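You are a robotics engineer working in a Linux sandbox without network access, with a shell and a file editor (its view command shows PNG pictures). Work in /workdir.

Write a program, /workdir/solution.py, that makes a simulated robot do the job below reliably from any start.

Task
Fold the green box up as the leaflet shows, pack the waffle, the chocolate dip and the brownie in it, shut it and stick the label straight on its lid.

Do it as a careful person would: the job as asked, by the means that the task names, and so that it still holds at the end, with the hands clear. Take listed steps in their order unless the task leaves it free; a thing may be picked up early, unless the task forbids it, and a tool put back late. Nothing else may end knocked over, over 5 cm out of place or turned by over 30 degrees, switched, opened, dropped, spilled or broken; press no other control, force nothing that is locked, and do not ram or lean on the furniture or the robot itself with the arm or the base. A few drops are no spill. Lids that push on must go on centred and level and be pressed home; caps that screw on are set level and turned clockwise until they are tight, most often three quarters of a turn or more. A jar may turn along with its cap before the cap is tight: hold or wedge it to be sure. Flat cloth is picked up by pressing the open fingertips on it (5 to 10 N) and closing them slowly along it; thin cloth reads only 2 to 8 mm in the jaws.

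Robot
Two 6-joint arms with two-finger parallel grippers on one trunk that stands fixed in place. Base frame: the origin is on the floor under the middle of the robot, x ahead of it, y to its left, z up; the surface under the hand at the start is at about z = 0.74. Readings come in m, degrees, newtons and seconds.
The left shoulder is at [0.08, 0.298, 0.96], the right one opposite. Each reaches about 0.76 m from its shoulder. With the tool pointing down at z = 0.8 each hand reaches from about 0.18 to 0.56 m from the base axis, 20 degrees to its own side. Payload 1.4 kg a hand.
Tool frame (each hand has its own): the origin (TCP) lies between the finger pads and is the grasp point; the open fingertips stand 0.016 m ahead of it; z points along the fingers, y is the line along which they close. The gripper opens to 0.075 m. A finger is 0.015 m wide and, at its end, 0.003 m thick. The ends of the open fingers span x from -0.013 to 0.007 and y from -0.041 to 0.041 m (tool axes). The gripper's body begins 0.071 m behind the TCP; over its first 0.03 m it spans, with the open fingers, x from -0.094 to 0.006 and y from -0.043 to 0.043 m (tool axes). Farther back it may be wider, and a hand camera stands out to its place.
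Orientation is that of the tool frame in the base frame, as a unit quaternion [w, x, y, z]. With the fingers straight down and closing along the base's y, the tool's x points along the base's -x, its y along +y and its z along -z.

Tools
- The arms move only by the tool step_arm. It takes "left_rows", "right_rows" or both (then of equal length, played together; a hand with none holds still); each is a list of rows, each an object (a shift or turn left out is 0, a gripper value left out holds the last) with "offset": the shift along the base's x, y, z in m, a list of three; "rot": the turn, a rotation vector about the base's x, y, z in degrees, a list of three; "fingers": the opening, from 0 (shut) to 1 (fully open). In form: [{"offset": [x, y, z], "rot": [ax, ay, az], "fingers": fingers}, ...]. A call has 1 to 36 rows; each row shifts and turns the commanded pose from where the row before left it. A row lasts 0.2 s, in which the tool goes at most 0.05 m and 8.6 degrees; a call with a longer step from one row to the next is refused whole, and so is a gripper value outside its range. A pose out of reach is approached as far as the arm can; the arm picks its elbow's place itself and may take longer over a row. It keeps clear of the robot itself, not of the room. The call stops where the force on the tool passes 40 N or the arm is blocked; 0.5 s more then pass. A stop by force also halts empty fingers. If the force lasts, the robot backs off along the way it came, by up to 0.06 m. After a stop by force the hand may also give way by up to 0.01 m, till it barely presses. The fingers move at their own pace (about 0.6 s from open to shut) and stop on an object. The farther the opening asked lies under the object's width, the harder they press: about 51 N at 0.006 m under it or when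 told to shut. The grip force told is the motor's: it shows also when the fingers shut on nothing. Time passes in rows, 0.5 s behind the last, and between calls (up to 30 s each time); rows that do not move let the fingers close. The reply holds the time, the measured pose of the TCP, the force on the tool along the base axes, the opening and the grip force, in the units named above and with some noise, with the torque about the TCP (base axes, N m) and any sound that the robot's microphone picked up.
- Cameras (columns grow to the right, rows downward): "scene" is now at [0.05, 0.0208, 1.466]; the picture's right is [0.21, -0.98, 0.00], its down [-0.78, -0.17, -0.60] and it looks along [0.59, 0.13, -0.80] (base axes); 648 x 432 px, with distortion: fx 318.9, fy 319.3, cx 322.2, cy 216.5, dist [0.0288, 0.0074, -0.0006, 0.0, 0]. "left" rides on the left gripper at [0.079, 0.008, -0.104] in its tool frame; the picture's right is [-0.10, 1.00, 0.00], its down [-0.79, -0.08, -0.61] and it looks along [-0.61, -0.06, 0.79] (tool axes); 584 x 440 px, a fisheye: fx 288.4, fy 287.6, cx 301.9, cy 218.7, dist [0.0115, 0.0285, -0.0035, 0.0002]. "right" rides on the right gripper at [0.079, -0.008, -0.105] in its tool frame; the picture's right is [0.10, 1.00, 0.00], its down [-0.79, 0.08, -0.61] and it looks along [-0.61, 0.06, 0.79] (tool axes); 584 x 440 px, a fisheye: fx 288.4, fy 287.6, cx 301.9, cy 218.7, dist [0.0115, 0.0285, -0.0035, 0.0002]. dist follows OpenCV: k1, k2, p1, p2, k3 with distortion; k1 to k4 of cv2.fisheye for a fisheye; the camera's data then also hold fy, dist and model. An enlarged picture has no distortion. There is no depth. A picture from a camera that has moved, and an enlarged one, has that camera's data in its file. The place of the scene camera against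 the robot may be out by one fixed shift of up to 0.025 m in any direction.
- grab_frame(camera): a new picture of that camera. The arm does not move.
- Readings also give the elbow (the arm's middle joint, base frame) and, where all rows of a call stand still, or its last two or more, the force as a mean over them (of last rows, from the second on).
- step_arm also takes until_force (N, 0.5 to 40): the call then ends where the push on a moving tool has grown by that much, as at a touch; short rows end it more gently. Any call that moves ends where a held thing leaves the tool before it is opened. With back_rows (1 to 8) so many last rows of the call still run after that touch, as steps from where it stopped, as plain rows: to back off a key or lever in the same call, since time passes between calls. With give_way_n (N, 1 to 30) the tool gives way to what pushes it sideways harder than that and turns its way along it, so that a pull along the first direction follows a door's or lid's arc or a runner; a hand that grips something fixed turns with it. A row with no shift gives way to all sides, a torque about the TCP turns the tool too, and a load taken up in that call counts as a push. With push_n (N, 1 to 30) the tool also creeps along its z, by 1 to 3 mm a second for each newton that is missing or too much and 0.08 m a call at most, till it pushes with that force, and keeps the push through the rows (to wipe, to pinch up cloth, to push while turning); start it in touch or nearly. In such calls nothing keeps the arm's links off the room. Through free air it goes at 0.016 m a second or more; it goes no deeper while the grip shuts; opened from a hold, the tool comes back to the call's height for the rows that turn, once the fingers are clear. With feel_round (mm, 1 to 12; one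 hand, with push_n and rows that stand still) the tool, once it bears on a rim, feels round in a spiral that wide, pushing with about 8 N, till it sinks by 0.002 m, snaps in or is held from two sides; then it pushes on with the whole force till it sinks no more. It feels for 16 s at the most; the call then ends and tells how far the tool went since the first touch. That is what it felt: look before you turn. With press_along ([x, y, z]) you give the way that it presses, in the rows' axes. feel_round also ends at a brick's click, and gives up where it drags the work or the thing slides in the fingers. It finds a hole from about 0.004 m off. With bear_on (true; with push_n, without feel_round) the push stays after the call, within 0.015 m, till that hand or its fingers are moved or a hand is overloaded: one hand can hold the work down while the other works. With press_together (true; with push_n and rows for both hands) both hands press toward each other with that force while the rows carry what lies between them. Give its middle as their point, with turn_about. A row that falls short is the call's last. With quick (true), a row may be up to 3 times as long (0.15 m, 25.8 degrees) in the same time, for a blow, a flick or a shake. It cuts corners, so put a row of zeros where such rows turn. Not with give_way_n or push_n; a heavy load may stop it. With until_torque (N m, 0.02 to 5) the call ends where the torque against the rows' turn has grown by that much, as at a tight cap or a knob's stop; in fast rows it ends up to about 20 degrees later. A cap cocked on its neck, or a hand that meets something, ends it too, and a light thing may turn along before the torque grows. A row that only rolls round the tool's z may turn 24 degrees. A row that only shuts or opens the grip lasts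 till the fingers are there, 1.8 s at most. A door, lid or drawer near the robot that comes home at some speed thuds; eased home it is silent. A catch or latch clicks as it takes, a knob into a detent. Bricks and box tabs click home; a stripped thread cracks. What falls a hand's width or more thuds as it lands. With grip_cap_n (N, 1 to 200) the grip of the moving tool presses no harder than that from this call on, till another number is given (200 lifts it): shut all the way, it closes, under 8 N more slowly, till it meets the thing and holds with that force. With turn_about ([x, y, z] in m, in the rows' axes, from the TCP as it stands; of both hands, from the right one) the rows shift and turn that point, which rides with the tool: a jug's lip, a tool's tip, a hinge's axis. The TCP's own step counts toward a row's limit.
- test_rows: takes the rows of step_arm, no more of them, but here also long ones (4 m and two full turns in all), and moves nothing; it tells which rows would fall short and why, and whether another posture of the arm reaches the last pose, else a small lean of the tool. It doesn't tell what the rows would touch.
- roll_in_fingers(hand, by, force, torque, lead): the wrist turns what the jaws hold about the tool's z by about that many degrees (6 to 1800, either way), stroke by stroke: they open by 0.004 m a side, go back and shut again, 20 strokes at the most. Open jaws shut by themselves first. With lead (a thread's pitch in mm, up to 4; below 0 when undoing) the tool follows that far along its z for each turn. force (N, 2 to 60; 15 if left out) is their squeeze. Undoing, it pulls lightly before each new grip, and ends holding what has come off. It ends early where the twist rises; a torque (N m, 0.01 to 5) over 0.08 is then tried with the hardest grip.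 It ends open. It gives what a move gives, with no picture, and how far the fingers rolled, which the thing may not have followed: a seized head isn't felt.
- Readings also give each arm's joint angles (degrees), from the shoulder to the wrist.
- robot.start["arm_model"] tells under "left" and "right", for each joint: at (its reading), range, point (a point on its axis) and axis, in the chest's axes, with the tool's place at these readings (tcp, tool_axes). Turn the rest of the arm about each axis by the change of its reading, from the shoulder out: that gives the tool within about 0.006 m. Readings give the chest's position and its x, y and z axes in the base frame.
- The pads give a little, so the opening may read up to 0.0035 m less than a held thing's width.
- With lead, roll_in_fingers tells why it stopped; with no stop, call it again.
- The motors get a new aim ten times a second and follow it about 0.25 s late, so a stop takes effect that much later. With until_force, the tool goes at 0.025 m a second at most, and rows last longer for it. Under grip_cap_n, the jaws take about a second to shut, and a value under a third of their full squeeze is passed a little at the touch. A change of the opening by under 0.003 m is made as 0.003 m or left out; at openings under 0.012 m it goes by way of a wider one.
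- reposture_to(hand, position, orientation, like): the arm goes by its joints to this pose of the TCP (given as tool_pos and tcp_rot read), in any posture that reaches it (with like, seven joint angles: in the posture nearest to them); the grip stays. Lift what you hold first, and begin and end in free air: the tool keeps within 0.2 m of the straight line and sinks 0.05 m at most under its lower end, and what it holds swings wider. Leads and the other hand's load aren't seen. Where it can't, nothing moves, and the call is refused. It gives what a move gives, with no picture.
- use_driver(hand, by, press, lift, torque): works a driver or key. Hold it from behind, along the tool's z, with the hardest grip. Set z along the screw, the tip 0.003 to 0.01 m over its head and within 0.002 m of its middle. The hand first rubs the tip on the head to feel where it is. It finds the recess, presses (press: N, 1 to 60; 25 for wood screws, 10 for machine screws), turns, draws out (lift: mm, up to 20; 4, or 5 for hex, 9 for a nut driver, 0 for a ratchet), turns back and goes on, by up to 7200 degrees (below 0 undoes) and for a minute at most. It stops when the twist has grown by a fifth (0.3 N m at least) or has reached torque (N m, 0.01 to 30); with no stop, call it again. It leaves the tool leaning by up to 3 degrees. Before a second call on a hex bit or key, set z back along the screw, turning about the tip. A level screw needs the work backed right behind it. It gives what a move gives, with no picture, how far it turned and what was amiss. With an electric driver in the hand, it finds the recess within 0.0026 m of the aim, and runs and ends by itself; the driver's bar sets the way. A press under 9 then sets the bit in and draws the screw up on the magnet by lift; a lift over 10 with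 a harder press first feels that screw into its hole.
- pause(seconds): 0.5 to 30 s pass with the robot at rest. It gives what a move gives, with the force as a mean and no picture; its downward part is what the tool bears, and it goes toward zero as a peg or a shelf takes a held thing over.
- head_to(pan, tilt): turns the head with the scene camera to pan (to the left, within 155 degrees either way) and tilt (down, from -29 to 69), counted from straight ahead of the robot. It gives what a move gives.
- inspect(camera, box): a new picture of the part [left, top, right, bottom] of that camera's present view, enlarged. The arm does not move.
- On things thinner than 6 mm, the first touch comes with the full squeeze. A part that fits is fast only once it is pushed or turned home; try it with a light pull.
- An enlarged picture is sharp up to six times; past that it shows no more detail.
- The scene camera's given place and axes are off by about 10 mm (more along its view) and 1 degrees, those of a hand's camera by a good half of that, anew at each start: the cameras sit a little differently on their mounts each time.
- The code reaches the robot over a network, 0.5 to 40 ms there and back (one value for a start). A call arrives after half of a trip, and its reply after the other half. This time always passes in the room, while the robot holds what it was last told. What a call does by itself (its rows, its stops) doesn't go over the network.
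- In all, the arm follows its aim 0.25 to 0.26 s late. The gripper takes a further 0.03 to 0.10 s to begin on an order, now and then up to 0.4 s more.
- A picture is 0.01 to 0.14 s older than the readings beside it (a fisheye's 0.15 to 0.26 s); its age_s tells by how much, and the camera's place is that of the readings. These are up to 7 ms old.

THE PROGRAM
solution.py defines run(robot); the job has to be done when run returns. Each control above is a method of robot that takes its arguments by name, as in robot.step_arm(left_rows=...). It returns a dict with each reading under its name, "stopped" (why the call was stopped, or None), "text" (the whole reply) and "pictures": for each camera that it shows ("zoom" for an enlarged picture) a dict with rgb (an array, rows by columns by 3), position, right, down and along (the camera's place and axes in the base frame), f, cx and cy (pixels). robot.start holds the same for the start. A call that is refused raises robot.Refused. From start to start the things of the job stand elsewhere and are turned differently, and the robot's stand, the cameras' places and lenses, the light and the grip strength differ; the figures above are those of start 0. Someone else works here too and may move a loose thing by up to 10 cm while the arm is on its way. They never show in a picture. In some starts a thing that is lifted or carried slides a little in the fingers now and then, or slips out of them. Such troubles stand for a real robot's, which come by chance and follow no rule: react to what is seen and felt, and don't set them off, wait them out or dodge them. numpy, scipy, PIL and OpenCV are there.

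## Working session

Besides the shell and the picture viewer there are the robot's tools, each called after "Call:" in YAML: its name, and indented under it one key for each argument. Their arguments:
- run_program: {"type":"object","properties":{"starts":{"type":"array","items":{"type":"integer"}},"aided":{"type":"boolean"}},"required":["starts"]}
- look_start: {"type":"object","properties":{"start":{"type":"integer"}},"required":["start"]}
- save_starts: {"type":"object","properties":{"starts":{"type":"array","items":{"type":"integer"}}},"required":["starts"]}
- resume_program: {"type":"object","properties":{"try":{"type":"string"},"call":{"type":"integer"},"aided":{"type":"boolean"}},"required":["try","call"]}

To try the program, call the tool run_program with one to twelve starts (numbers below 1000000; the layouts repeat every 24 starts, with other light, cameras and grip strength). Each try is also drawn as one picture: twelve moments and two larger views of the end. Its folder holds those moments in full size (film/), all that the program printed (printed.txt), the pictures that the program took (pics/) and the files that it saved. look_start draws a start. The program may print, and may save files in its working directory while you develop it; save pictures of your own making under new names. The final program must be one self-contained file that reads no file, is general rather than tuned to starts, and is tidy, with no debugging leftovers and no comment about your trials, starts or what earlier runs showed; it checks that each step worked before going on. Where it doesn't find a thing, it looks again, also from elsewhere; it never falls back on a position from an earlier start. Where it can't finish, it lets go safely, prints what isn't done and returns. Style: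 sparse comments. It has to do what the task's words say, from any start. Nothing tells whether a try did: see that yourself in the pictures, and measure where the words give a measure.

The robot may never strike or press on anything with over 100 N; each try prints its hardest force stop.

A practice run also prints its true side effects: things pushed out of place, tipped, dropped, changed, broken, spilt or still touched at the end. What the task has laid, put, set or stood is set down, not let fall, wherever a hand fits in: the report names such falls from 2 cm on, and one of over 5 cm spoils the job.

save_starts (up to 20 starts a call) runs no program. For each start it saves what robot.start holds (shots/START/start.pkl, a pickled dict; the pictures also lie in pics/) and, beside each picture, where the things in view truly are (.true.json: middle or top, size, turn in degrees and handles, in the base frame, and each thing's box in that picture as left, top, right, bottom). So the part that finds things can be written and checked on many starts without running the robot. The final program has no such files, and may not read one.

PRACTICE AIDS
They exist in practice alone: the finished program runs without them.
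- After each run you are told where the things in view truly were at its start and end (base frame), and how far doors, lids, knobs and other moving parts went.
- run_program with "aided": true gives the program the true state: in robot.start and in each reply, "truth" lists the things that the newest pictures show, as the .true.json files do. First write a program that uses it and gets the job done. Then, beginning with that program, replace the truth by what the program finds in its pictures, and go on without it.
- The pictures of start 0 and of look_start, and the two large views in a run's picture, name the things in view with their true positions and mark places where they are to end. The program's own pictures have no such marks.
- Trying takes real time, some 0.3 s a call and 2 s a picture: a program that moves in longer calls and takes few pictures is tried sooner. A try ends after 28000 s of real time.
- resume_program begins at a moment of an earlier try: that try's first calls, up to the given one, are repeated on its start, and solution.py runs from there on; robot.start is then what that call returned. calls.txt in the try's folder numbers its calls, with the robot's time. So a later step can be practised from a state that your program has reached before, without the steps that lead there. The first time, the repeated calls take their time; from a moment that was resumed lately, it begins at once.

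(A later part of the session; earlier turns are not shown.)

```bash
cd /workdir && cat src/50_job.py src/55_slide.py src/56_food.py src/57_layout.py
```

```text
# ---------------------------------------------------------------- the job

def tool(tip, along, camera):
    """Tool pose with the fingertips at tip, the fingers along `along` and the camera's side toward `camera`."""
    z = unit(along)
    x = unit(np.asarray(camera, float) - z * np.dot(camera, z))
    R = np.array([x, np.cross(z, x), z]).T
    return pose(np.asarray(tip, float) - R @ TIP, R)


def mm(*values):
    return np.array(values, float) / 1000


class Cell(Rig):
    """The robot with its cameras."""

    def __init__(self, robot):
        super().__init__(robot)
        self.scene_fix = np.eye(4)
        self.B = None
        self.angles = {}

    def force(self, *newtons):
        return self.B[:3, :3] @ np.array(newtons, float)

    def rest_pose(self, arm):
        return pose([0.24, -0.47 * arm.side, 0.99], rz(-25 * arm.side) @ DOWN)

    def obstacles(self):
        return cKDTree(box_points(self.B, self.angles))

    def transit(self, arm, first, last):
        """Poses from here to `first`, and on to `last` by a way that keeps the arm off the box's raised panels."""
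        if self.B is None:
            return [arm.true_pose(q) for q in arm.route([first, last])]
        obstacles = self.obstacles()
        A, C = first[:3, 3], last[:3, 3]
        near, out = min(A[0], C[0], self.B[0, 3]), -arm.side * max(-arm.side * A[1], -arm.side * C[1])
        ways = [[]] + [[pose([max(near - back, 0.28), out - arm.side * wide, max(A[2], C[2]) + up], blend(first, last, s)[:3, :3])]
                       for back, wide, up in ((0.03, 0, 0), (0.07, 0.04, 0.02), (0.11, 0.09, 0.04)) for s in (1, 0)]
        ways += [[shifted(first, [-back, 0, up]), shifted(last, [-back, 0, up])] for back, up in ((0.04, 0.03), (0, 0.07))]
        inner = min(A, C, key=lambda p: np.linalg.norm(p - self.B[:3, 3]))
        ways += [[pose(np.maximum(inner + self.force(arm.side * wide, -back, up), [0.28, -1, 0]), blend(first, last, s)[:3, :3])]
                 for back, up in ((0.07, 0), (0.12, 0.02)) for wide in (0.1, 0.17, 0.03) for s in (0.5, inner is C)]
        best = -np.inf, None
        for via in ways:
            path = arm.route([first, *via, last])
            start = np.argmin([gap(arm.true_pose(q), first) @ np.array([1, 0.001]) for q in path])
            rooms = np.array([arm.room(q, obstacles) for q in path[start:]])
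            spare = (rooms - np.minimum(0.018, np.minimum(rooms[0], rooms[-1]) - 0.004)).min()
            best = max(best, (spare, path), key=lambda b: b[0])
            if spare >= 0:
                break
        self.trace_route(arm, [w is via for w in ways].index(True), best[0], rooms)
        return [arm.true_pose(q) for q in best[1]]

    def park(self, arms=None, fingers=None):
        self.play({arm: self.transit(arm, lifted(arm.goal, 0.16), self.rest_pose(arm)) for arm in arms or self.arms}, fingers)

    def approach(self, arm, T, fingers, clear=0.11, tolerance=0.0015):
        """Up, across at a height of `clear` over the table, and down to T, slowly at the end."""
        path = self.transit(arm, lifted(arm.goal, clear), lifted(raised(T, 0.025), clear))
        path += line(path[-1], raised(T, 0.025), 0.04, 7) + line(raised(T, 0.025), T, 0.006)
        self.play({arm: path}, fingers, {arm: np.zeros(3)})
        if tolerance:
            self.settle([arm], tolerance)

    def release(self, arm, opening=0.022, back=0.09):
        """Takes the load off, opens the jaws a little more and draws the hand back along the fingers."""
        arm.contact = TIP
        self.play({arm: [arm.T] * 3}, loads={arm: np.zeros(3)})
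        if opening:
            self.grip(arm, min(1.0, (arm.width + opening) / OPEN), grip_cap_n=200)
        self.go({arm: arm.goal @ pose([0, 0, -back])})

    def trying(self, step, *args):
        """Does a step; where it is stopped or out of reach, the hands that made it draw back."""
        busy = [arm for arm in args if isinstance(arm, Arm)] or self.arms
        try:
            step(*args)
            return True
        except Trouble as trouble:
            note("trying", trouble)
            for arm in busy:
                for back in (0.06, 0.03):
                    with suppress(Trouble):
                        self.release(arm, 0.012, back)
                        break
            return False

    def scene(self):
        view = View(self.robot.grab_frame(camera="scene")["pictures"]["scene"])
        view.T = self.scene_fix @ view.T
        return view

    def zoom(self, points, margin=12):
        """An enlarged scene picture of these points."""
        pixels = self.wide.project(points)
        low = np.maximum(pixels.min(0) - margin, 0)
        high = np.minimum(pixels.max(0) + margin, self.wide.size - 1)
        view = View(self.robot.inspect(camera="scene", box=[int(v) for v in (*low, *high)])["pictures"]["zoom"])
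        view.T = self.scene_fix @ view.T
        return view

    def hand_view(self, arm):
        view = View(self.robot.grab_frame(camera=arm.hand)["pictures"][arm.hand])
        view.T = arm.T @ arm.mount
        return view

    def sight_poses(self, arm, B):
        """Varied poses from which the hand's camera sees the blank."""
        rng = np.random.default_rng(3)
        middle = apply(B, mm(0, 50, 0))
        poses = []
        for roll in (-75, -50, -25, 0, 0, 25, 50, 75, 95):
            for _ in range(300):
                R = (rx(arm.side * rng.uniform(-5, 50)) @ ry(rng.uniform(-40, 15))
                     @ rz(arm.side * (roll + rng.uniform(-12, 12))) @ DOWN)
                T = pose([rng.uniform(0.28, 0.48), -arm.side * rng.uniform(-0.06, 0.2), rng.uniform(0.865, 0.90)], R)
                eye = T @ arm.mount
                look = eye[:3, 2]
                spot = eye[:3, 3] + look * (TABLE - eye[2, 3]) / min(look[2], -0.01)
                if (look[2] < -0.55 and eye[2, 3] > 0.9 and np.linalg.norm(spot - middle) < 0.15
                        and arm.reaches(line(poses[-1] if poses else self.rest_pose(arm), T, 0.1, 25)) is not None):
                    poses.append(T)
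                    break
        return poses

    def calibrate(self):
        self.robot.head_to(pan=0, tilt=57)
        self.park(fingers=1.0)
        self.scene_fix = np.eye(4)
        self.wide = self.scene()
        given = self.wide.T
        B, match = find_blank(self.wide)
        scene_in_blank = camera_from_blank(self.wide, B)
        if scene_in_blank is None:
            raise Trouble("the flat box was not found")
        sights, tips = {}, {}
        for arm in self.arms:
            sights[arm] = []
            for T in self.sight_poses(arm, B):
                self.play({arm: line(arm.goal, T, 0.045, 7.5) + [T]})
                view = self.hand_view(arm)
                seen = camera_from_blank(view, B)
                if seen is not None:
                    sights[arm].append((arm.q.copy(), arm.way.copy(), seen, view))
            self.park([arm])
            tips[arm] = fingertips([s[3] for s in sights[arm]], arm.mount)
        self.B, fit = calibrate(self.arms, sights, tips, scene_in_blank, given, B)
        self.scene_fix = self.B @ scene_in_blank @ inv(given)
        self.wide.T = self.scene_fix @ given
        note("calibrated", [len(s) for s in sights.values()], [t is not None for t in tips.values()], np.median(np.abs(fit.fun)))
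# ---------------------------------------------------------------- sliding the blank

HUB = mm(0, 45, 0)
# Near the panels' corners the table holds the blank least against a fingertip that presses on it.
SPOTS = mm(*[(s * u, v, 0) for s in (-1, 1) for u, v in (
    (88, -117), (90, -61), (90, 61), (82, 130), (76, 249), (175, 46), (175, -46), (128, 92), (128, -92), (120, 195))])


def yaw_of(T):
    return np.degrees(np.arctan2(T[1, 0], T[0, 0]))


class Slider(Cell):
    def pressing(self, arm, point):
        return arm.eased(tool(point, (0.1, 0.3 * arm.side, -1), (-1, 0, 0)), np.array([0, -1.0, 0]))

    def drag_paths(self, route):
        """The hands' paths for two spots of the blank, well apart, that they can follow along this route."""
        tracks = np.array([apply(B, SPOTS) for B in [self.B] + through(self.B, route, 0.01, 3)])
        costs = []
        for arm in self.arms:
            reach = np.linalg.norm(tracks[..., :2] - arm.chain.points[0, :2], axis=-1)
            costs.append((np.maximum(reach - 0.43, 0) + 5 * np.maximum(max(0.31, self.table_front + 0.025) - tracks[..., 0], 0)
                          + 5 * np.maximum(0.1 - distance(self.feeder, FEEDER, tracks), 0)).max(0) + self.tried)
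        apart = tracks[:, :, None] - tracks[:, None]
        cost = (costs[0][:, None] + costs[1] + 3 * np.maximum(0.15 - apart[..., 1].min(0), 0)
                - 0.3 * np.minimum(np.linalg.norm(apart[0], axis=-1), 0.3))
        chosen = list(np.unravel_index(cost.argmin(), cost.shape))
        self.tried[chosen] += 0.008
        return {arm: [self.pressing(arm, point) for point in tracks[:, k]] for arm, k in zip(self.arms, chosen)}

    def drag(self, paths):
        """Presses two fingertips on the card and takes them along these paths."""
        first = {arm: path[0] for arm, path in paths.items()}
        self.play({arm: self.transit(arm, lifted(arm.goal, 0.1), raised(T, 0.1)) + [raised(T, 0.06), raised(T, 0.025)]
                   for arm, T in first.items()}, 0.0, grip_cap_n=200)
        self.go(first, step=0.006)
        down = np.array([0, 0, -12.0])
        self.bear({arm: down for arm in self.arms}, 3)
        start = {arm: -arm.lag * [1, 1, 0] for arm in self.arms}
        lead = dict(start)
        count = len(paths[self.left])
        for k in [*range(1, count, 6), *[count - 1] * 3]:
            self.play({arm: [shifted(T, lead[arm]) for T in path[k:k + 6]] + [shifted(path[k:k + 6][-1], lead[arm])] for arm, path in paths.items()},
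                      loads={arm: down + 3.5 * unit(apply(path[k], TIP) - apply(path[k - 1], TIP)) for arm, path in paths.items()})
            late = {arm: (arm.lag - lead[arm] + start[arm]) * [1, 1, 0] for arm in self.arms}
            self.trace("dragged %s" % np.round([1000 * np.linalg.norm(v) for v in late.values()]))
            lead = {arm: np.clip(lead[arm] + 0.8 * late[arm], -0.03, 0.03) for arm in self.arms}
            if k + 6 >= count and max(np.linalg.norm(v) for v in late.values()) < 0.003:
                break
        self.play({arm: [arm.T] * 3 + [raised(arm.T, dz) for dz in (0.01, 0.03)] for arm in self.arms},
                  loads={arm: np.zeros(3) for arm in self.arms})
# ---------------------------------------------------------------- food
# A thing's frame lies on the table under its middle, with x along its length.

FOOD = {"waffle": mm(120, 56, 18), "chocolate dip": mm(52, 52, 17), "brownie": mm(65, 45, 16)}
FEEDER = mm(120, 118, 75)
GENTLE = 4.0


def patch(size, step=0.012):
    return grid(*(np.linspace(-a / 2, a / 2, int(a / step) + 2) for a in size[:2]))


def distance(F, size, P):
    """How far these points lie outside a thing's footprint."""
    Q = np.abs(apply(inv(F), P)[..., :2]) - size[:2] / 2
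    return beyond(Q[..., 0], Q[..., 1])


def grasp(turn, lean, along=0):
    """The hand in a thing's frame: jaws across its width at turn 0, leaning toward the camera's side."""
    low = 3 + 7 * abs(np.sin(np.radians(lean)))
    return pose(R=rz(turn)) @ tool(mm(along + (9 - low) * tan(lean), 0, low), (tan(lean), 0, -1), (-1, 0, 0))


def span(name, G):
    return FOOD[name][int(abs(G[1, 1]) > 0.7)]


class Packer(Slider):
    def can_take(self, name, F, G):
        """Whether the left hand can go to this grasp, clear of the box and with its open fingers clear of the other food."""
        fingers = apply(F @ G, grid((-0.02, 0, 0.008), (-0.043, -0.035, 0.035, 0.043)) + TIP)
        if any(distance(P, FOOD[other], fingers).min() < 0.003 for other, P in self.food.items() if other != name):
            return False
        q, ease = self.left.comfort(F @ G)
        return ease > 2 and min(self.left.room(q, box).min() for box in (self.obstacles(), self.open_box)) > 0.004

    def packing(self, name, F):
        """A grasp for this food at F, and the hand's pose in the box frame that sets it down; None if there is none.

        The hand has to lean toward the box's front, so that its wrist stays off the upright lid."""
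        if name == "waffle":
            tilted = pose(mm(-10, 27, 0)) @ hinge(mm(0, -28, 0), (1, 0, 0), np.radians(18))
            choices = [(grasp(turn, lean), tilted @ grasp(0, lean)) for lean in (12, 20, 4) for turn in (0, 180)]
        elif name == "brownie":
            choices = [(grasp(turn, lean), pose(mm(-36, -24, 0), rz(90)) @ grasp(0, lean)) for lean in (17, 21) for turn in (90, 270)]
        else:
            tilted = pose(mm(44, -23, 0)) @ hinge(mm(-22, 0, 0), (0, -1, 0), np.radians(7)) @ pose(R=rz(90))
            ahead = np.degrees(np.arctan2(F[1, 3] - 0.3, F[0, 3] - 0.06)) - yaw_of(F)
            choices = [(grasp(ahead + turn, lean), tilted @ grasp(0, lean)) for lean in (17, 21) for turn in (0, -30, 30, -60, 60, -90, 90)]
        return next(((G, T) for G, T in choices if self.can_take(name, F, G)), None)

    def grasps(self, name):
        """Any grasps that serve to move this food on the table, the best first."""
        turns = range(0, 360, 20) if name == "chocolate dip" else (0, 180, 90, 270) if name == "brownie" else (0, 180)
        leans = (0, 14, -14, 28, -28, 38, -38, 46)
        for along in (0, -20, 20, -40, 40) if name == "waffle" else (0,):
            yield from (G for lean in leans for turn in turns for G in [grasp(turn, lean, along)] if self.can_take(name, self.food[name], G))

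    def free_places(self, name, taken):
        """Places on the table for this food that are clear of the points `taken`, the nearest first."""
        now, size = self.food[name], FOOD[name]
        others = [apply(F, patch(FOOD[other] + 0.02)) for other, F in self.food.items() if other != name]
        taken = np.concatenate([taken] + others)
        places = [pose([x, y, TABLE], rz(yaw_of(now) + turn)) for turn in range(-90, 91, 30)
                  for x in np.arange(self.table_front + 0.04, 0.6, 0.02) for y in np.arange(0.15, self.table_left - 0.03, 0.02)]
        for F in sorted(places, key=lambda F: gap(F, now) @ np.array([1, 0.001]) + 0.5 * abs(F[0, 3] - 0.42)):
            x, y, _ = apply(F, patch(size, 1)).T
            if x.min() > self.table_front + 0.015 and y.max() < self.table_left - 0.025 and distance(F, size, taken).min() > 0.012:
                yield F

    def take_up(self, name, G):
        """Looks again from just above, then grips gently; False if the food isn't in the jaws."""
        arm = self.left
        self.approach(arm, raised(self.food[name] @ G, 0.04), 1.0, tolerance=None)
        before = self.food[name]
        if not self.look_closely(name) or gap(before, self.food[name])[0] > 0.015 or not self.can_take(name, self.food[name], G):
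            return False
        T = self.food[name] @ G
        self.go({arm: raised(T, 0.026)}, tolerance=0.002)
        self.go({arm: T}, step=0.005, tolerance=0.0015)
        self.grip(arm, 0.0, grip_cap_n=GENTLE)
        self.trace("gripped " + name, arm)
        if -0.017 < arm.width - span(name, G) < 0.006:
            arm.cargo = apply(inv(G), patch(FOOD[name] - 0.016, 0.02) + mm(0, 0, 9))
            self.go({arm: raised(arm.goal, 0.03)}, step=0.01)
            return True
        self.grip(arm, 1.0)
        return False

    def set_down(self, T, clear, opening, back=np.zeros(3)):
        """Carries the food to the hand's pose T, coming down from `back` of it, and lets go."""
        arm, width = self.left, self.left.width
        path, arm.cargo = self.transit(arm, lifted(arm.goal, clear), lifted(shifted(T, back), clear)), arm.cargo[:0]
        self.play({arm: path})
        if arm.width < width - 0.008:
            raise Stopped("the food has slipped out")
        self.settle([arm], 0.002)
        self.go({arm: raised(shifted(T, back / 4), 0.022)}, step=0.012, tolerance=0.002)
        self.go({arm: T}, step=0.004, tolerance=0.0015)
        self.trace("set down", arm)
        self.grip(arm, min(1.0, opening / OPEN))

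    def move_aside(self, name, taken):
        """Moves food to a free place, if possible one from which it can be packed."""
        grasps = list(islice(self.grasps(name), 6))
        if not grasps:
            return self.pull_in(name, taken)
        places = ((F, G) for F in self.free_places(name, taken) for G in grasps if self.can_take(name, F, G))
        first = next(places, None)
        if first is None:
            raise Trouble("there is no free place for the %s" % name)
        F, G = next((found for found in chain([first], islice(places, 400)) if self.packing(name, found[0])), first)
        if self.take_up(name, G):
            self.set_down(F @ G, 0.04, OPEN)
            self.food[name] = F
        self.go({self.left: raised(self.left.goal, 0.05)}, step=0.012)

    def pull_in(self, name, taken):
        """Draws food that is too far off for a grasp toward the robot, with a fingertip lightly on its top."""
        arm, size = self.left, FOOD[name]
        shoulder = np.r_[arm.chain.points[0, :2], TABLE + size[2]]

        def touch():
            spots = apply(self.food[name], patch(np.maximum(size - [0.045, 0.036, 0], 0.002), 1) + [0, 0, size[2]])
            spot = min(spots, key=lambda p: np.linalg.norm(p - shoulder))
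            out = unit(spot - shoulder)
            poses = [tool(spot, out * tan(lean) - [0, 0, 1], -out) @ pose(mm(-6, 0, 0)) for lean in range(20, 55, 2)]
            return next((T for T in poses if arm.comfort(T)[1] > 2), poses[-1]), spot

        T, spot = touch()
        way = np.array([0.5, max(spot[1], self.place[1, 3] + 0.27), spot[2]]) - spot
        lane = np.concatenate([apply(shifted(self.food[name], k * way), patch(size + 0.03)) for k in np.linspace(0, 1.2, 9)])
        for other, F in self.food.items():
            if other != name and distance(F, FOOD[other], lane).min() < 0 and next(self.grasps(other), None) is not None:
                return self.move_aside(other, np.r_[taken, lane])
        self.approach(arm, raised(T, 0.03), 0.0, clear=0.06, tolerance=None)
        if self.look_closely(name):
            T, _ = touch()
            self.go({arm: raised(T, 0.008)}, step=0.008, tolerance=0.002)
            self.go({arm: T}, step=0.003, loads={arm: [0, 0, -2]})
            self.trace("touch", arm)
            self.go({arm: shifted(T, 0.1 * way)}, step=0.006, loads={arm: 1.5 * unit(way) - [0, 0, 2]})
            self.go({arm: shifted(T, way)}, step=0.01)
            self.trace("pulled", arm)
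        self.go({arm: raised(arm.T, 0.05)}, step=0.012, loads={arm: np.zeros(3)})

    def pack(self, name):
        arm = self.left
        G, T = self.packing(name, self.food[name])
        if not self.take_up(name, G):
            return
        T = self.B @ T
        if name != "waffle":
            self.set_down(T, 0.095, span(name, G) + 0.008)
        else:
            self.set_down(T, 0.095, arm.width + 0.008, self.force(0, -0.02, 0))
            self.play({arm: [shifted(T, self.force(0, -0.002, 0.004))] * 2})
            self.grip(arm, (FOOD[name][1] - 0.006) / OPEN)
            self.trace("pushed", arm)
            self.grip(arm, (FOOD[name][1] + 0.004) / OPEN)
        self.go({arm: [shifted(arm.goal, -0.02 * T[:3, 2]), raised(shifted(arm.goal, -0.04 * T[:3, 2]), 0.06)]}, step=0.012)
# ---------------------------------------------------------------- making room

BLANK = np.r_[EDGE_POINT[EDGE_OPEN][::2], grid(np.arange(-0.2, 0.21, 0.04), (-0.03, 0.01, 0.04)),
              grid(np.arange(-0.12, 0.13, 0.04), np.arange(-0.1, 0.23, 0.04))]


def elbow_room(side, wide):
    """Where the fingers work beside the flat blank, in the box frame."""
    return np.r_[grid(side * np.arange(0.24, 0.245 + wide + 0.005, 0.005), np.arange(-0.015, 0.08, 0.015)),
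                 grid(side * np.arange(0.15, 0.165 + wide, 0.01), np.arange(-0.15, 0.17, 0.02))]


class Arranger(Packer):
    def choose_place(self):
        """Where the box is folded, packed and shut: lid away from the robot, and far enough from the feeder."""
        x = max(0.422, self.table_front + 0.07)
        for y in np.arange(0.05, 0.22, 0.005):
            self.place = pose([x, y, TABLE + CARD], rz(-90))
            if (distance(self.feeder, FEEDER, apply(self.place, elbow_room(1, 0.048))).min() > 0
                    and distance(self.feeder, FEEDER, apply(self.place, BLANK)).min() > 0.02):
                break
        y = max(0.02, apply(self.feeder, patch(FEEDER, 1))[:, 1].max() + 0.16)
        places = [pose([max(0.438, x) + dx, y, TABLE + CARD], rz(-90)) for dx in (0, 0.015, -0.012, 0.03)]
        self.last_place = next((B for B in places if self.label_plan(B)), places[0])
        self.packing_place = pose([min(self.last_place[0, 3] + 0.035, 0.485), y + 0.01, TABLE + CARD], rz(-66 + 110 * (y - 0.02)))
        self.open_box = cKDTree(box_points(self.packing_place, UPRIGHT))
        note("places", *(np.round(B[:2, 3] * 1000) for B in (self.place, self.packing_place, self.last_place)))

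    def slide_route(self):
        """Poses that take the blank to its place: to a spot with room, round, and on."""
        start, goal = (np.r_[apply(T, HUB)[:2], yaw_of(T)] for T in (self.B, self.place))
        turn = wrap(goal[2] - start[2])
        now = apply(self.B, BLANK)
        room = min(0.02, distance(self.feeder, FEEDER, now).min() - 0.002)
        farthest = max(now[:, 0].max(), apply(self.place, BLANK)[:, 0].max()) + 0.012
        best = np.inf, None
        for by in (turn, turn - 360 * np.sign(turn))[:1 + (abs(turn) > 100)]:
            end = np.r_[goal[:2], start[2] + by]
            routes = [[start, end]] + [[start, (x, y, start[2] + early * by), (x, y, end[2]), end] for early in (0, 0.3)
                                       for x in goal[0] + np.array([-0.03, 0, 0.03]) for y in np.arange(-0.04, 0.22, 0.025)]
            for route in routes:
                stops = [pose([x, y, TABLE + CARD], rz(yaw)) @ pose(-HUB) for a, b in zip(route, route[1:])
                         for x, y, yaw in np.linspace(a, b, int(np.linalg.norm(np.subtract(b, a) * [50, 50, 0.15])) + 2)[1:]]
                swept = np.array([apply(T, BLANK) for T in stops])
                cost = (len(stops) + 4000 * max(0, room - distance(self.feeder, FEEDER, swept).min())
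                        + 3000 * max(0, swept[..., 0].max() - farthest) + 100 * swept[..., 1].max())
                if cost < best[0]:
                    best = cost, stops
        return best[1]

    def needed(self, route):
        return np.concatenate([apply(T, BLANK) for T in route] 
                              + [apply(self.place, elbow_room(-1, 0.022)), apply(self.packing_place, patch(mm(260, 200), 0.03))])

    def arrange(self):
        """Slides the blank to its place, with the food out of its way and where it can be picked up later."""
        self.tried, moves = np.zeros(len(SPOTS)), dict.fromkeys(FOOD, 0)
        for _ in range(30):
            route = self.slide_route()
            taken = self.needed(route)
            blocking = [name for name, F in self.food.items() if distance(F, FOOD[name], taken).min() < 0.005]
            d, a = gap(self.B, self.place)
            placed = d < 0.009 and a < 3
            if placed and not blocking:
                blocking = [name for name, F in self.food.items() if not self.packing(name, F) and moves[name] < 3]
            if blocking:
                name = max(blocking, key=lambda name: self.food[name][1, 3])
                moves[name] += 1
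                self.trying(self.move_aside, name, np.r_[taken, apply(self.B, BLANK)])
                self.park([self.left])
                self.survey()
            elif not placed:
                turned = np.cumsum([gap(A, B)[1] for A, B in zip([self.B] + route, route)])
                stage = [T for T, by in zip(route, turned) if by <= turned[-1] / (turned[-1] // 62 + 1) + 3]
                self.trying(self.drag, self.drag_paths(stage))
                self.park()
                self.look_flat()
            else:
                return
        raise Trouble("the flat box can't be brought to a place for folding")
```

```bash
cd /workdir && cat src/60_fold.py
```

```text
# ---------------------------------------------------------------- folding

class Folder(Arranger):
    """Moves that fold the box. Places are in mm in the box frame; s is -1 on the left and 1 on the right."""

    def at(self, tip, along, camera=(0, -1, 0), finger=None, width=OPEN):
        """Tool pose; with `finger` (a direction), the tip of the finger on that side goes to `tip`."""
        T = tool(mm(*tip), along, camera)
        if finger is not None:
            T = T @ pose([0, -width / 2 * np.sign(T[:3, 1] @ finger), 0])
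        return self.B @ T

    def on_panel(self, name, angles, tip, along, camera):
        return panel_poses(self.B, angles)[name] @ tool(mm(*tip), along, camera)

    def spot(self, name, point, **angles):
        """A point of a panel, in the box frame, with some creases at other angles than they are now."""
        return apply(panel_poses(np.eye(4), {**self.angles, **angles})[name], mm(*point)) * 1000

    def turning(self, T, point, axis, torque):
        """The force at the fingertips that puts this torque on a crease."""
        axis = self.force(*axis)
        lever = apply(T, TIP) - apply(self.B, mm(*point))
        lever -= axis * (lever @ axis)
        return torque * np.cross(axis, lever) / (lever @ lever)

    def hold(self, arm, spot=None, along=None):
        """Keeps a fingertip pressed on the box's floor, anew if the box has moved under it."""
        if spot is None:
            spot, along = ((30, 20, 0), (-0.55, 0, -1)) if arm is self.right else ((-22, 14, 0), (0.45, 0.6, -1))

        def press(arm):
            T = self.at(spot, along)
            self.approach(arm, raised(T, 0.012), 0.0, tolerance=0.003)
            self.go({arm: T}, step=0.004)
            self.bear({arm: [0, 0, -17]})
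            self.bear({arm: [0, 0, -17 + np.clip(arm.force[2] - 24, 0, 4)]}, 1)

        for _ in range(4):
            if arm.load[2] < -12 and np.linalg.norm((apply(inv(self.B) @ arm.T, TIP) - mm(*spot))[:2]) < 0.012:
                return
            if arm.load.any():
                self.let_go(arm, 0.03)
            self.put_back()
            self.trying(press, arm)
            self.look()
        raise Trouble("the box can't be held down")

    def put_back(self):
        """Slides the half-folded box back to its place with two fingertips on its floor."""
        for _ in range(3):
            d, a = gap(self.B, self.place)
            if d < 0.018 and a < 9:
                return
            self.park()
            self.trying(self.drag, {arm: [B @ tool(mm(arm.side * 58, 14, 0), (-arm.side * 0.3, 0.6, -1), (0, -1, 0))
                                          for B in [self.B] + line(self.B, self.place, 0.01, 3)] for arm in self.arms})
            self.park()
            self.look()

    def let_go(self, arm, up=0.11):
        self.bear({arm: np.zeros(3)}, 3)
        self.go({arm: raised(arm.goal, up)})

    def edge_stroke(self, arm, crease, v, edge, stages):
        """Catches a side flap's edge with one pad and takes it through stages of (places, inward force).

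        Places are counted outward and up from the crease. At first only friction lifts the edge."""
        s, holder, (x, z) = arm.side, self.other(arm), edge
        hold, harder = holder.load.copy(), min(self.attempt, 2)

        def pad(x, z):
            return arm.eased(self.at((s * (crease + x), v, z), (-s * tan(np.interp(x, [110, 135], [7, 1])), 0, -1),
                                     finger=(s, 0, 0)), self.B[:3, 0])

        def push(points, newtons, step, down=0):
            inward = self.force(-s * newtons, 0, 0)
            self.go({arm: [pad(*p) for p in points]}, step=step,
                    loads={arm: inward - [0, 0, down], holder: hold - 0.45 * inward})

        if z < 16:
            down = 3.5 + 0.7 * harder
            self.approach(arm, pad(x + 10, 5), 1.0, tolerance=0.005)
            push([(x + 9, -2), (x + 6, -3)], 0, 0.003, down)
            push([(x + 2, -3), (x - 2, -3)], 7, 0.003, down)
            push([(x - 3, -3), (x - 4, -3)], 9.5 + harder, 0.003, down - 0.5)
            push([(x - 2, max(7, z)), polar(15, np.hypot(x, z) - 2)], 7 + harder, 0.003)
        else:
            self.approach(arm, pad(x + 14, max(3, z - 22)), 1.0, tolerance=0.005)
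            push([(x - 4, max(3, z - 22))], 3, 0.004)
        for points, newtons in stages:
            points = [p for p in points if p[0] < x - 3]
            if points:
                push(points, newtons if z < 16 else min(newtons, 3), 0.006 if newtons else 0.009)
        return pad

    def crease_back_ear(self, arm):
        pad = self.edge_stroke(arm, 100, 84, polar(self.angles["bear" + "LR"[arm.side > 0]], 56.3), (
            ([polar(a, 52) for a in (20, 28, 36)], 6), ([(34, 31), (26, 31)], 3.5), ([polar(a, 40) for a in (62, 75)], 0.5),
            ([polar(a, 42) for a in range(85, 176, 10)], 0)))
        self.bear({arm: [0, 0, -6]}, 7)
        self.trace("flat", arm)
        self.go({arm: [pad(*polar(a, r)) for a, r in ((160, 44), (130, 46), (100, 50), (80, 60), (80, 90))]},
                step=0.015, loads={arm: np.zeros(3)})

    def lift_front_ear(self, arm):
        pad = self.edge_stroke(arm, 100, -90, polar(self.angles["fear" + "LR"[arm.side > 0]], 56.3), (
            ([polar(a, 52) for a in (20, 24, 28)], 2.8), ([polar(a, 45) for a in (34, 47)], 0), ([polar(47, 45)], 0)))
        self.go({arm: [pad(62, 25), pad(66, 60)]}, step=0.012)

    def lift_front_wall(self, arm):
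        """Takes the raised ear as a handle, bends the front wall up by it and lays the ear flat again."""
        s, name = arm.side, "fear" + "LR"[arm.side > 0]

        def leaning(wall, lean):
            return self.on_panel(name, {"front": wall, name: 55}, (s * 126, -92, -0.8), (-s, tan(lean), 0), (0, -1, 0))

        lean = max((12, 15, 18, 21), key=lambda lean: min(arm.comfort(leaning(wall, lean))[1] for wall in (0, 56)))
        T = leaning(0, lean)
        lower = apply(inv(self.B), apply(T, TIP) - 0.015 * T[:3, 1] * np.sign(T[2, 1])) * 1000

        def under(x, z):
            return shifted(T, self.force(s * (100 + x) - lower[0], 0, z - lower[2]) / 1000)

        self.approach(arm, under(68, 5), 0.4, tolerance=0.003)
        self.go({arm: [under(50, 5), under(40, 8), T]}, step=0.006)
        self.grip(arm, 0.0)
        self.go({arm: [leaning(a, lean) for a in (10, 20, 30, 40, 50, 56, 45, 35, 25)]}, turn=4)
        self.grip(arm, 0.4)
        self.go({arm: arm.goal @ pose([0, 0, -0.045])})

    def flatten_front_ear(self, arm):
        s, name = arm.side, "fear" + "LR"[arm.side > 0]
        wall = self.angles["front"] - 4

        def tip(w):
            p = apply(panel_poses(np.eye(4), {"front": wall, name: w})[name], mm(s * 146, -100, 1)) * 1000
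            return self.at(p, (-s * 0.25, 0, -1))

        self.approach(arm, tip(45), 0.0, tolerance=None)
        self.go({arm: [tip(w) for w in (30, 15, 0, -8, -8, 15, 45)]}, step=0.005)

    def overbend_front_wall(self, arm):
        s = arm.side

        def tip(x, z, lean):
            return self.at((s * 42, -61.6 - x, z), (-s * 0.2, tan(lean), -1), (s, 0, 0))

        def arc(angles, radius, lean, torque):
            path = [tip(*polar(a, radius), lean) for a in angles]
            self.go({arm: path}, step=0.008, loads={arm: self.turning(path[-1], (0, -61.6, 0), (-1, 0, 0), torque)})

        first = self.angles["front"]
        x, z = polar(first, 67.7)
        self.approach(arm, tip(x + 20, max(6, z - 22), 25), 0.0, tolerance=0.004)
        self.go({arm: tip(x - 3, max(6, z - 22), 25)}, step=0.006)
        for angles in ((20, 35), (50, 65), (80, 95), (110, 125)):
            if angles[0] > first - 5:
                arc(angles, 54, 24, 0.3 if angles[0] > 1.6 * first else 0.08)
        arc((135, 145), 56, 15, 0.4)
        for torque in (0.9, 1.15, 1.35, 1.5):
            arc((163,), 56, 15, torque)
            if np.linalg.norm(arm.force) > 30:
                break
        self.bear({arm: arm.load}, 12)
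        self.trace("flat", arm)
        self.go({arm: [tip(*polar(a, 54), 15) for a in (155, 140)]}, step=0.01, loads={arm: np.zeros(3)})
        self.go({arm: [tip(*polar(a, 54), 15) for a in (120, 100, 85)] + [tip(25, 60, 10), tip(25, 100, 10)]}, step=0.015)

    def crease_front_ear(self, arm):
        """Sweeps the upright ear round with a fingertip, low down so that the wall isn't pushed over."""
        s, wall = arm.side, min(self.angles["front"], 86) - 4

        def tip(w, up=0, off=4):
            (c, n), roll = polar(w, 1), np.interp(w, [10, 90], [70, 50])
            front, out = np.interp(w, [0, 40, 100, 150], [0.6, 0.45, 0, -0.3]), np.interp(w, [0, 60, 120, 170], [0, 0.25, 0.3, 0.2])
            ahead, inward = polar(roll, 1)
            z = 11 + up + max(0, 35 * n * np.cos(np.radians(wall)))
            return self.at((s * (100 + 35 * c + off * n), -61.6 + 35 * n - off * c, z), (-s * out, front, -1),
                           (-s * inward, -ahead, -front * ahead - out * inward))

        first = self.angles["fear" + "LR"[s > 0]] - 8
        self.approach(arm, tip(first, off=15), 0.0, tolerance=0.004)
        for last, newtons in ((30, 1), (90, 1.3), (150, 2.2), (180, 2.5)):
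            if last > first:
                c, n = polar(last, newtons)
                self.go({arm: [tip(w) for w in np.linspace(first, last, int(last - first) // 10 + 2)]}, step=0.01,
                        loads={arm: self.force(-s * n, c, 0)})
                first = last
        self.trace("flat", arm)
        self.go({arm: [tip(w, up) for w, up in ((160, 0), (140, 15), (115, 35), (95, 55), (80, 85))]}, step=0.015,
                loads={arm: np.zeros(3)})

    def side_edge(self, side):
        u, _, z = self.spot("inner" + "LR"[side > 0], (side * 242.5, 0, 0))
        return side * u - 103.3, z

    def lift_side(self, arm):
        pad = self.edge_stroke(arm, 103.3, 0, self.side_edge(arm.side), (
            ([(126, 41), (116, 46)], 4), ([(100, 52), (86, 59)], 2), ([polar(45, 102), polar(55, 104)], 0.5),
            ([polar(a, r) for a, r in ((65, 108), (75, 112), (87, 116), (99, 118))], 0)))
        self.bear({arm: np.zeros(3)})
        self.trace("up", arm)
        self.go({arm: [pad(*polar(a, r)) for a, r in ((70, 120), (55, 126), (42, 140), (40, 165), (50, 190))]}, step=0.02)

    def raise_back_wall(self, arm):
        """Pinches the back ear's corner and carries it round: the hand turns with it at first, then the ear pivots between the pads."""
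        s, name, holder = arm.side, "bear" + "LR"[arm.side > 0], self.other(arm)
        first, ear = self.angles["back"], self.angles[name]

        def pinch(wall, lean):
            """The ear is turned in a little on the way, so that the fingers pass the front ear."""
            square, turned = (panel_poses(self.B, {"back": wall, name: w})[name] for w in (90, np.interp(wall, [45, 80], [min(ear, 95), 110])))
            T = tool(apply(square, mm(s * 144, 104, -0.8)), self.force(0, tan(lean), -1), self.force(0, -1, 0))
            return turned @ inv(square) @ T @ pose(mm(-1, 0, 8))

        lean = next((lean for lean in range(4, 30, 2) if arm.comfort(pinch(first, lean))[0][2] > np.radians(49)), 30)
        self.approach(arm, raised(pinch(first, lean), 0.03), 0.6, tolerance=0.002)
        self.go({arm: pinch(first, lean)}, step=0.005, tolerance=0.002)
        if np.linalg.norm(arm.lag) > 0.008:
            raise Stopped("the jaws have missed the back ear")
        self.grip(arm, 0.0, grip_cap_n=22)
        hold = min(24, -holder.load[2] + 6)
        self.bear({holder: [0, 0, -hold]}, 2)
        rigid, torque, last = first + 40 - lean, 0.65, first
        for wall in [first + 8, rigid] + [wall for wall in (34, 46, 60, 75, 88) if wall > rigid + 7] + [96]:
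            path = [pinch(w, np.interp(w, [first, rigid], [lean, 39.5])) for w in np.linspace(last, wall, 4)[1:]]
            pull = self.turning(path[-1], (0, 61.6, 0), (1, 0, 0), torque if wall > rigid else 0.3)
            load = pull + 10 * (wall > rigid) * unit(np.cross(self.force(1, 0, 0), pull))
            self.go({arm: path}, step=0.005, loads={arm: load, holder: [*(-0.5 * load[:2]), -hold if wall < 70 else -15]})
            self.trace("wall %d %.2f" % (wall, torque), arm)
            torque, last = np.clip(torque + 8 * (wall > rigid) * arm.lag @ unit(pull), 0.3, 1.1), wall
        self.grip(arm, 0.0, grip_cap_n=40)
        back = hinge(apply(self.B, mm(s * 100, 61.6, 0)), (0, 0, s), np.radians(8))
        self.play({arm: [arm.T] * 2 + line(arm.T, back @ arm.T, turn=3)}, loads={arm: [0, 0, -13], holder: np.zeros(3)})

    def right_front_wall(self, arm):
        """Pushes the front wall nearly upright, from outside or inside; any farther in, it would catch the side flaps."""
        way = np.sign(88 - self.angles["front"])

        def tip(wall):
            return self.at((arm.side * 62, -62.4 - 5.5 * way - 47 * tan(90 - wall), 47), (-arm.side * 0.2, tan(11 + 14 * way), -1), (arm.side, 0, 0))

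        clear = shifted(tip(self.angles["front"]), self.force(0, -0.016 * way, 0))
        self.approach(arm, clear, 0.0, tolerance=0.003)
        self.go({arm: tip(86.5 + 1.5 * way * self.attempt)}, step=0.004, tolerance=0.001)
        self.trace("righted", arm)
        self.go({arm: [clear, raised(clear, 0.05)]}, step=0.012)

    def roll_side(self, arm):
        """One fingertip pushes the side up and over; the other keeps the outer wall upright while the flap goes in."""
        s, c, holder = arm.side, "LR"[arm.side > 0], self.other(arm)
        hold, self.clicks = holder.load * [0, 0, 1], 0

        def tip(a, z, lean, width):
            return self.at((s * a, 18, z), (-s * tan(lean), tan(36), -1), finger=(-s, 0, 0), width=width / 1000)

        def about(centre, radius, angle, lean, width):
            return (*np.add(centre, polar(angle, radius)), lean, width)

        first, (a, z) = self.angles["outer" + c], self.side_edge(s)
        if first + self.angles["top" + c] + self.angles["inner" + c] < 105:
            now = (a + 103.3 + 15, z - 20, 15, 14) if first < 62 else about((108, 0), 112, 75, 27, 54)
            stages = [([about((108, 0), 112, w, np.interp(w, [45, 80], [15, 30]), np.interp(w, [45, 90], [14, 62]))
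                        for w in np.linspace(min(first + 8, 80), 90, 6)], 1.5, 0),
                      ([about((104, 68), 43, w, lean, 62) for w, lean in ((105, 34), (120, 40), (135, 45))], 3, 2)]
        else:
            x, z = polar(first, 68)
            now = (103.3 + max(a + 12, x - 30), max(z - 20, 12) + 49.5, 45, 70)
            stages = [([about(np.add((103.3, 0), polar(w, 52)), 70, 135, 45, 70) for w in np.linspace(first - 5, 84, 5)], 5, 0)]
        # Pressed near its root, the flap bends at the upper crease, which lets the tabs drop later.
        stages += [([(70, 87, 45, 48)], 8, 3), ([(76, 73, 38, 36)], 7, 8), ([(74, 63, 28, 34), (69, 50, 16, 37)], 6, 7),
                   ([(60, 34, 5, 45), (57, 24, -2, 49), (64, 16, -10, 50)], 3, 3)]
        self.approach(arm, tip(*now), now[3] / 1000 / OPEN, clear=0.16, tolerance=None)
        for points, inward, down in stages:
            rows, now = ramp([now] + points, (7, 7, 3, 4)), points[-1]
            self.play({arm: [tip(*row) for row in rows]}, [row[3] / 1000 / OPEN for row in rows],
                      {arm: self.force(-s * inward, 0, -down), holder: hold + self.force(0.5 * s * inward, 0, 0)}, grip_cap_n=200)
            self.trace("roll", arm)
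            if arm.lag[2] < -0.022:
                raise Stopped("a finger has landed on the side wall")
        self.bear({arm: [0, 0, -2], holder: hold}, 2)
        self.grip(arm, 0.0, grip_cap_n=35)
        self.trace("shut", arm)
        if not 0.006 < arm.width < 0.026:
            raise Stopped("the side wall is not between the jaws")
        self.grip(arm, 0.0, grip_cap_n=10)
        self.go({arm: tip(75, 22, 0, 50)}, step=0.004, turn=3, loads={arm: np.zeros(3)})
        self.bear({arm: [0, 0, -13]})
        self.trace("down %s" % self.clicks, arm)
        self.press_ridge(arm)

    def press_ridge(self, arm):
        """Leans the jaws along the double wall till the palm presses its ridge and the tabs go home."""
        def astride(z):
            return self.at((arm.side * 100, 30, z), (0, tan(45), -1))

        self.grip(arm, 0.0, grip_cap_n=5)
        self.go({arm: astride(17)}, step=0.006, turn=3, loads={arm: np.zeros(3)})
        self.trace("leaned %s" % self.clicks, arm)
        arm.contact = PALM
        for newtons in (12, 19, 25, 30):
            self.go({arm: [astride(10)] * 3}, step=0.003, loads={arm: [0, 0, -newtons]})
            self.trace("palm %s" % self.clicks, arm)
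            if arm.force[2] > 30:
                break
        self.play({arm: [arm.T] * 3}, loads={arm: [0, 0, -12]})
        self.grip(arm, 0.0, grip_cap_n=30)
```

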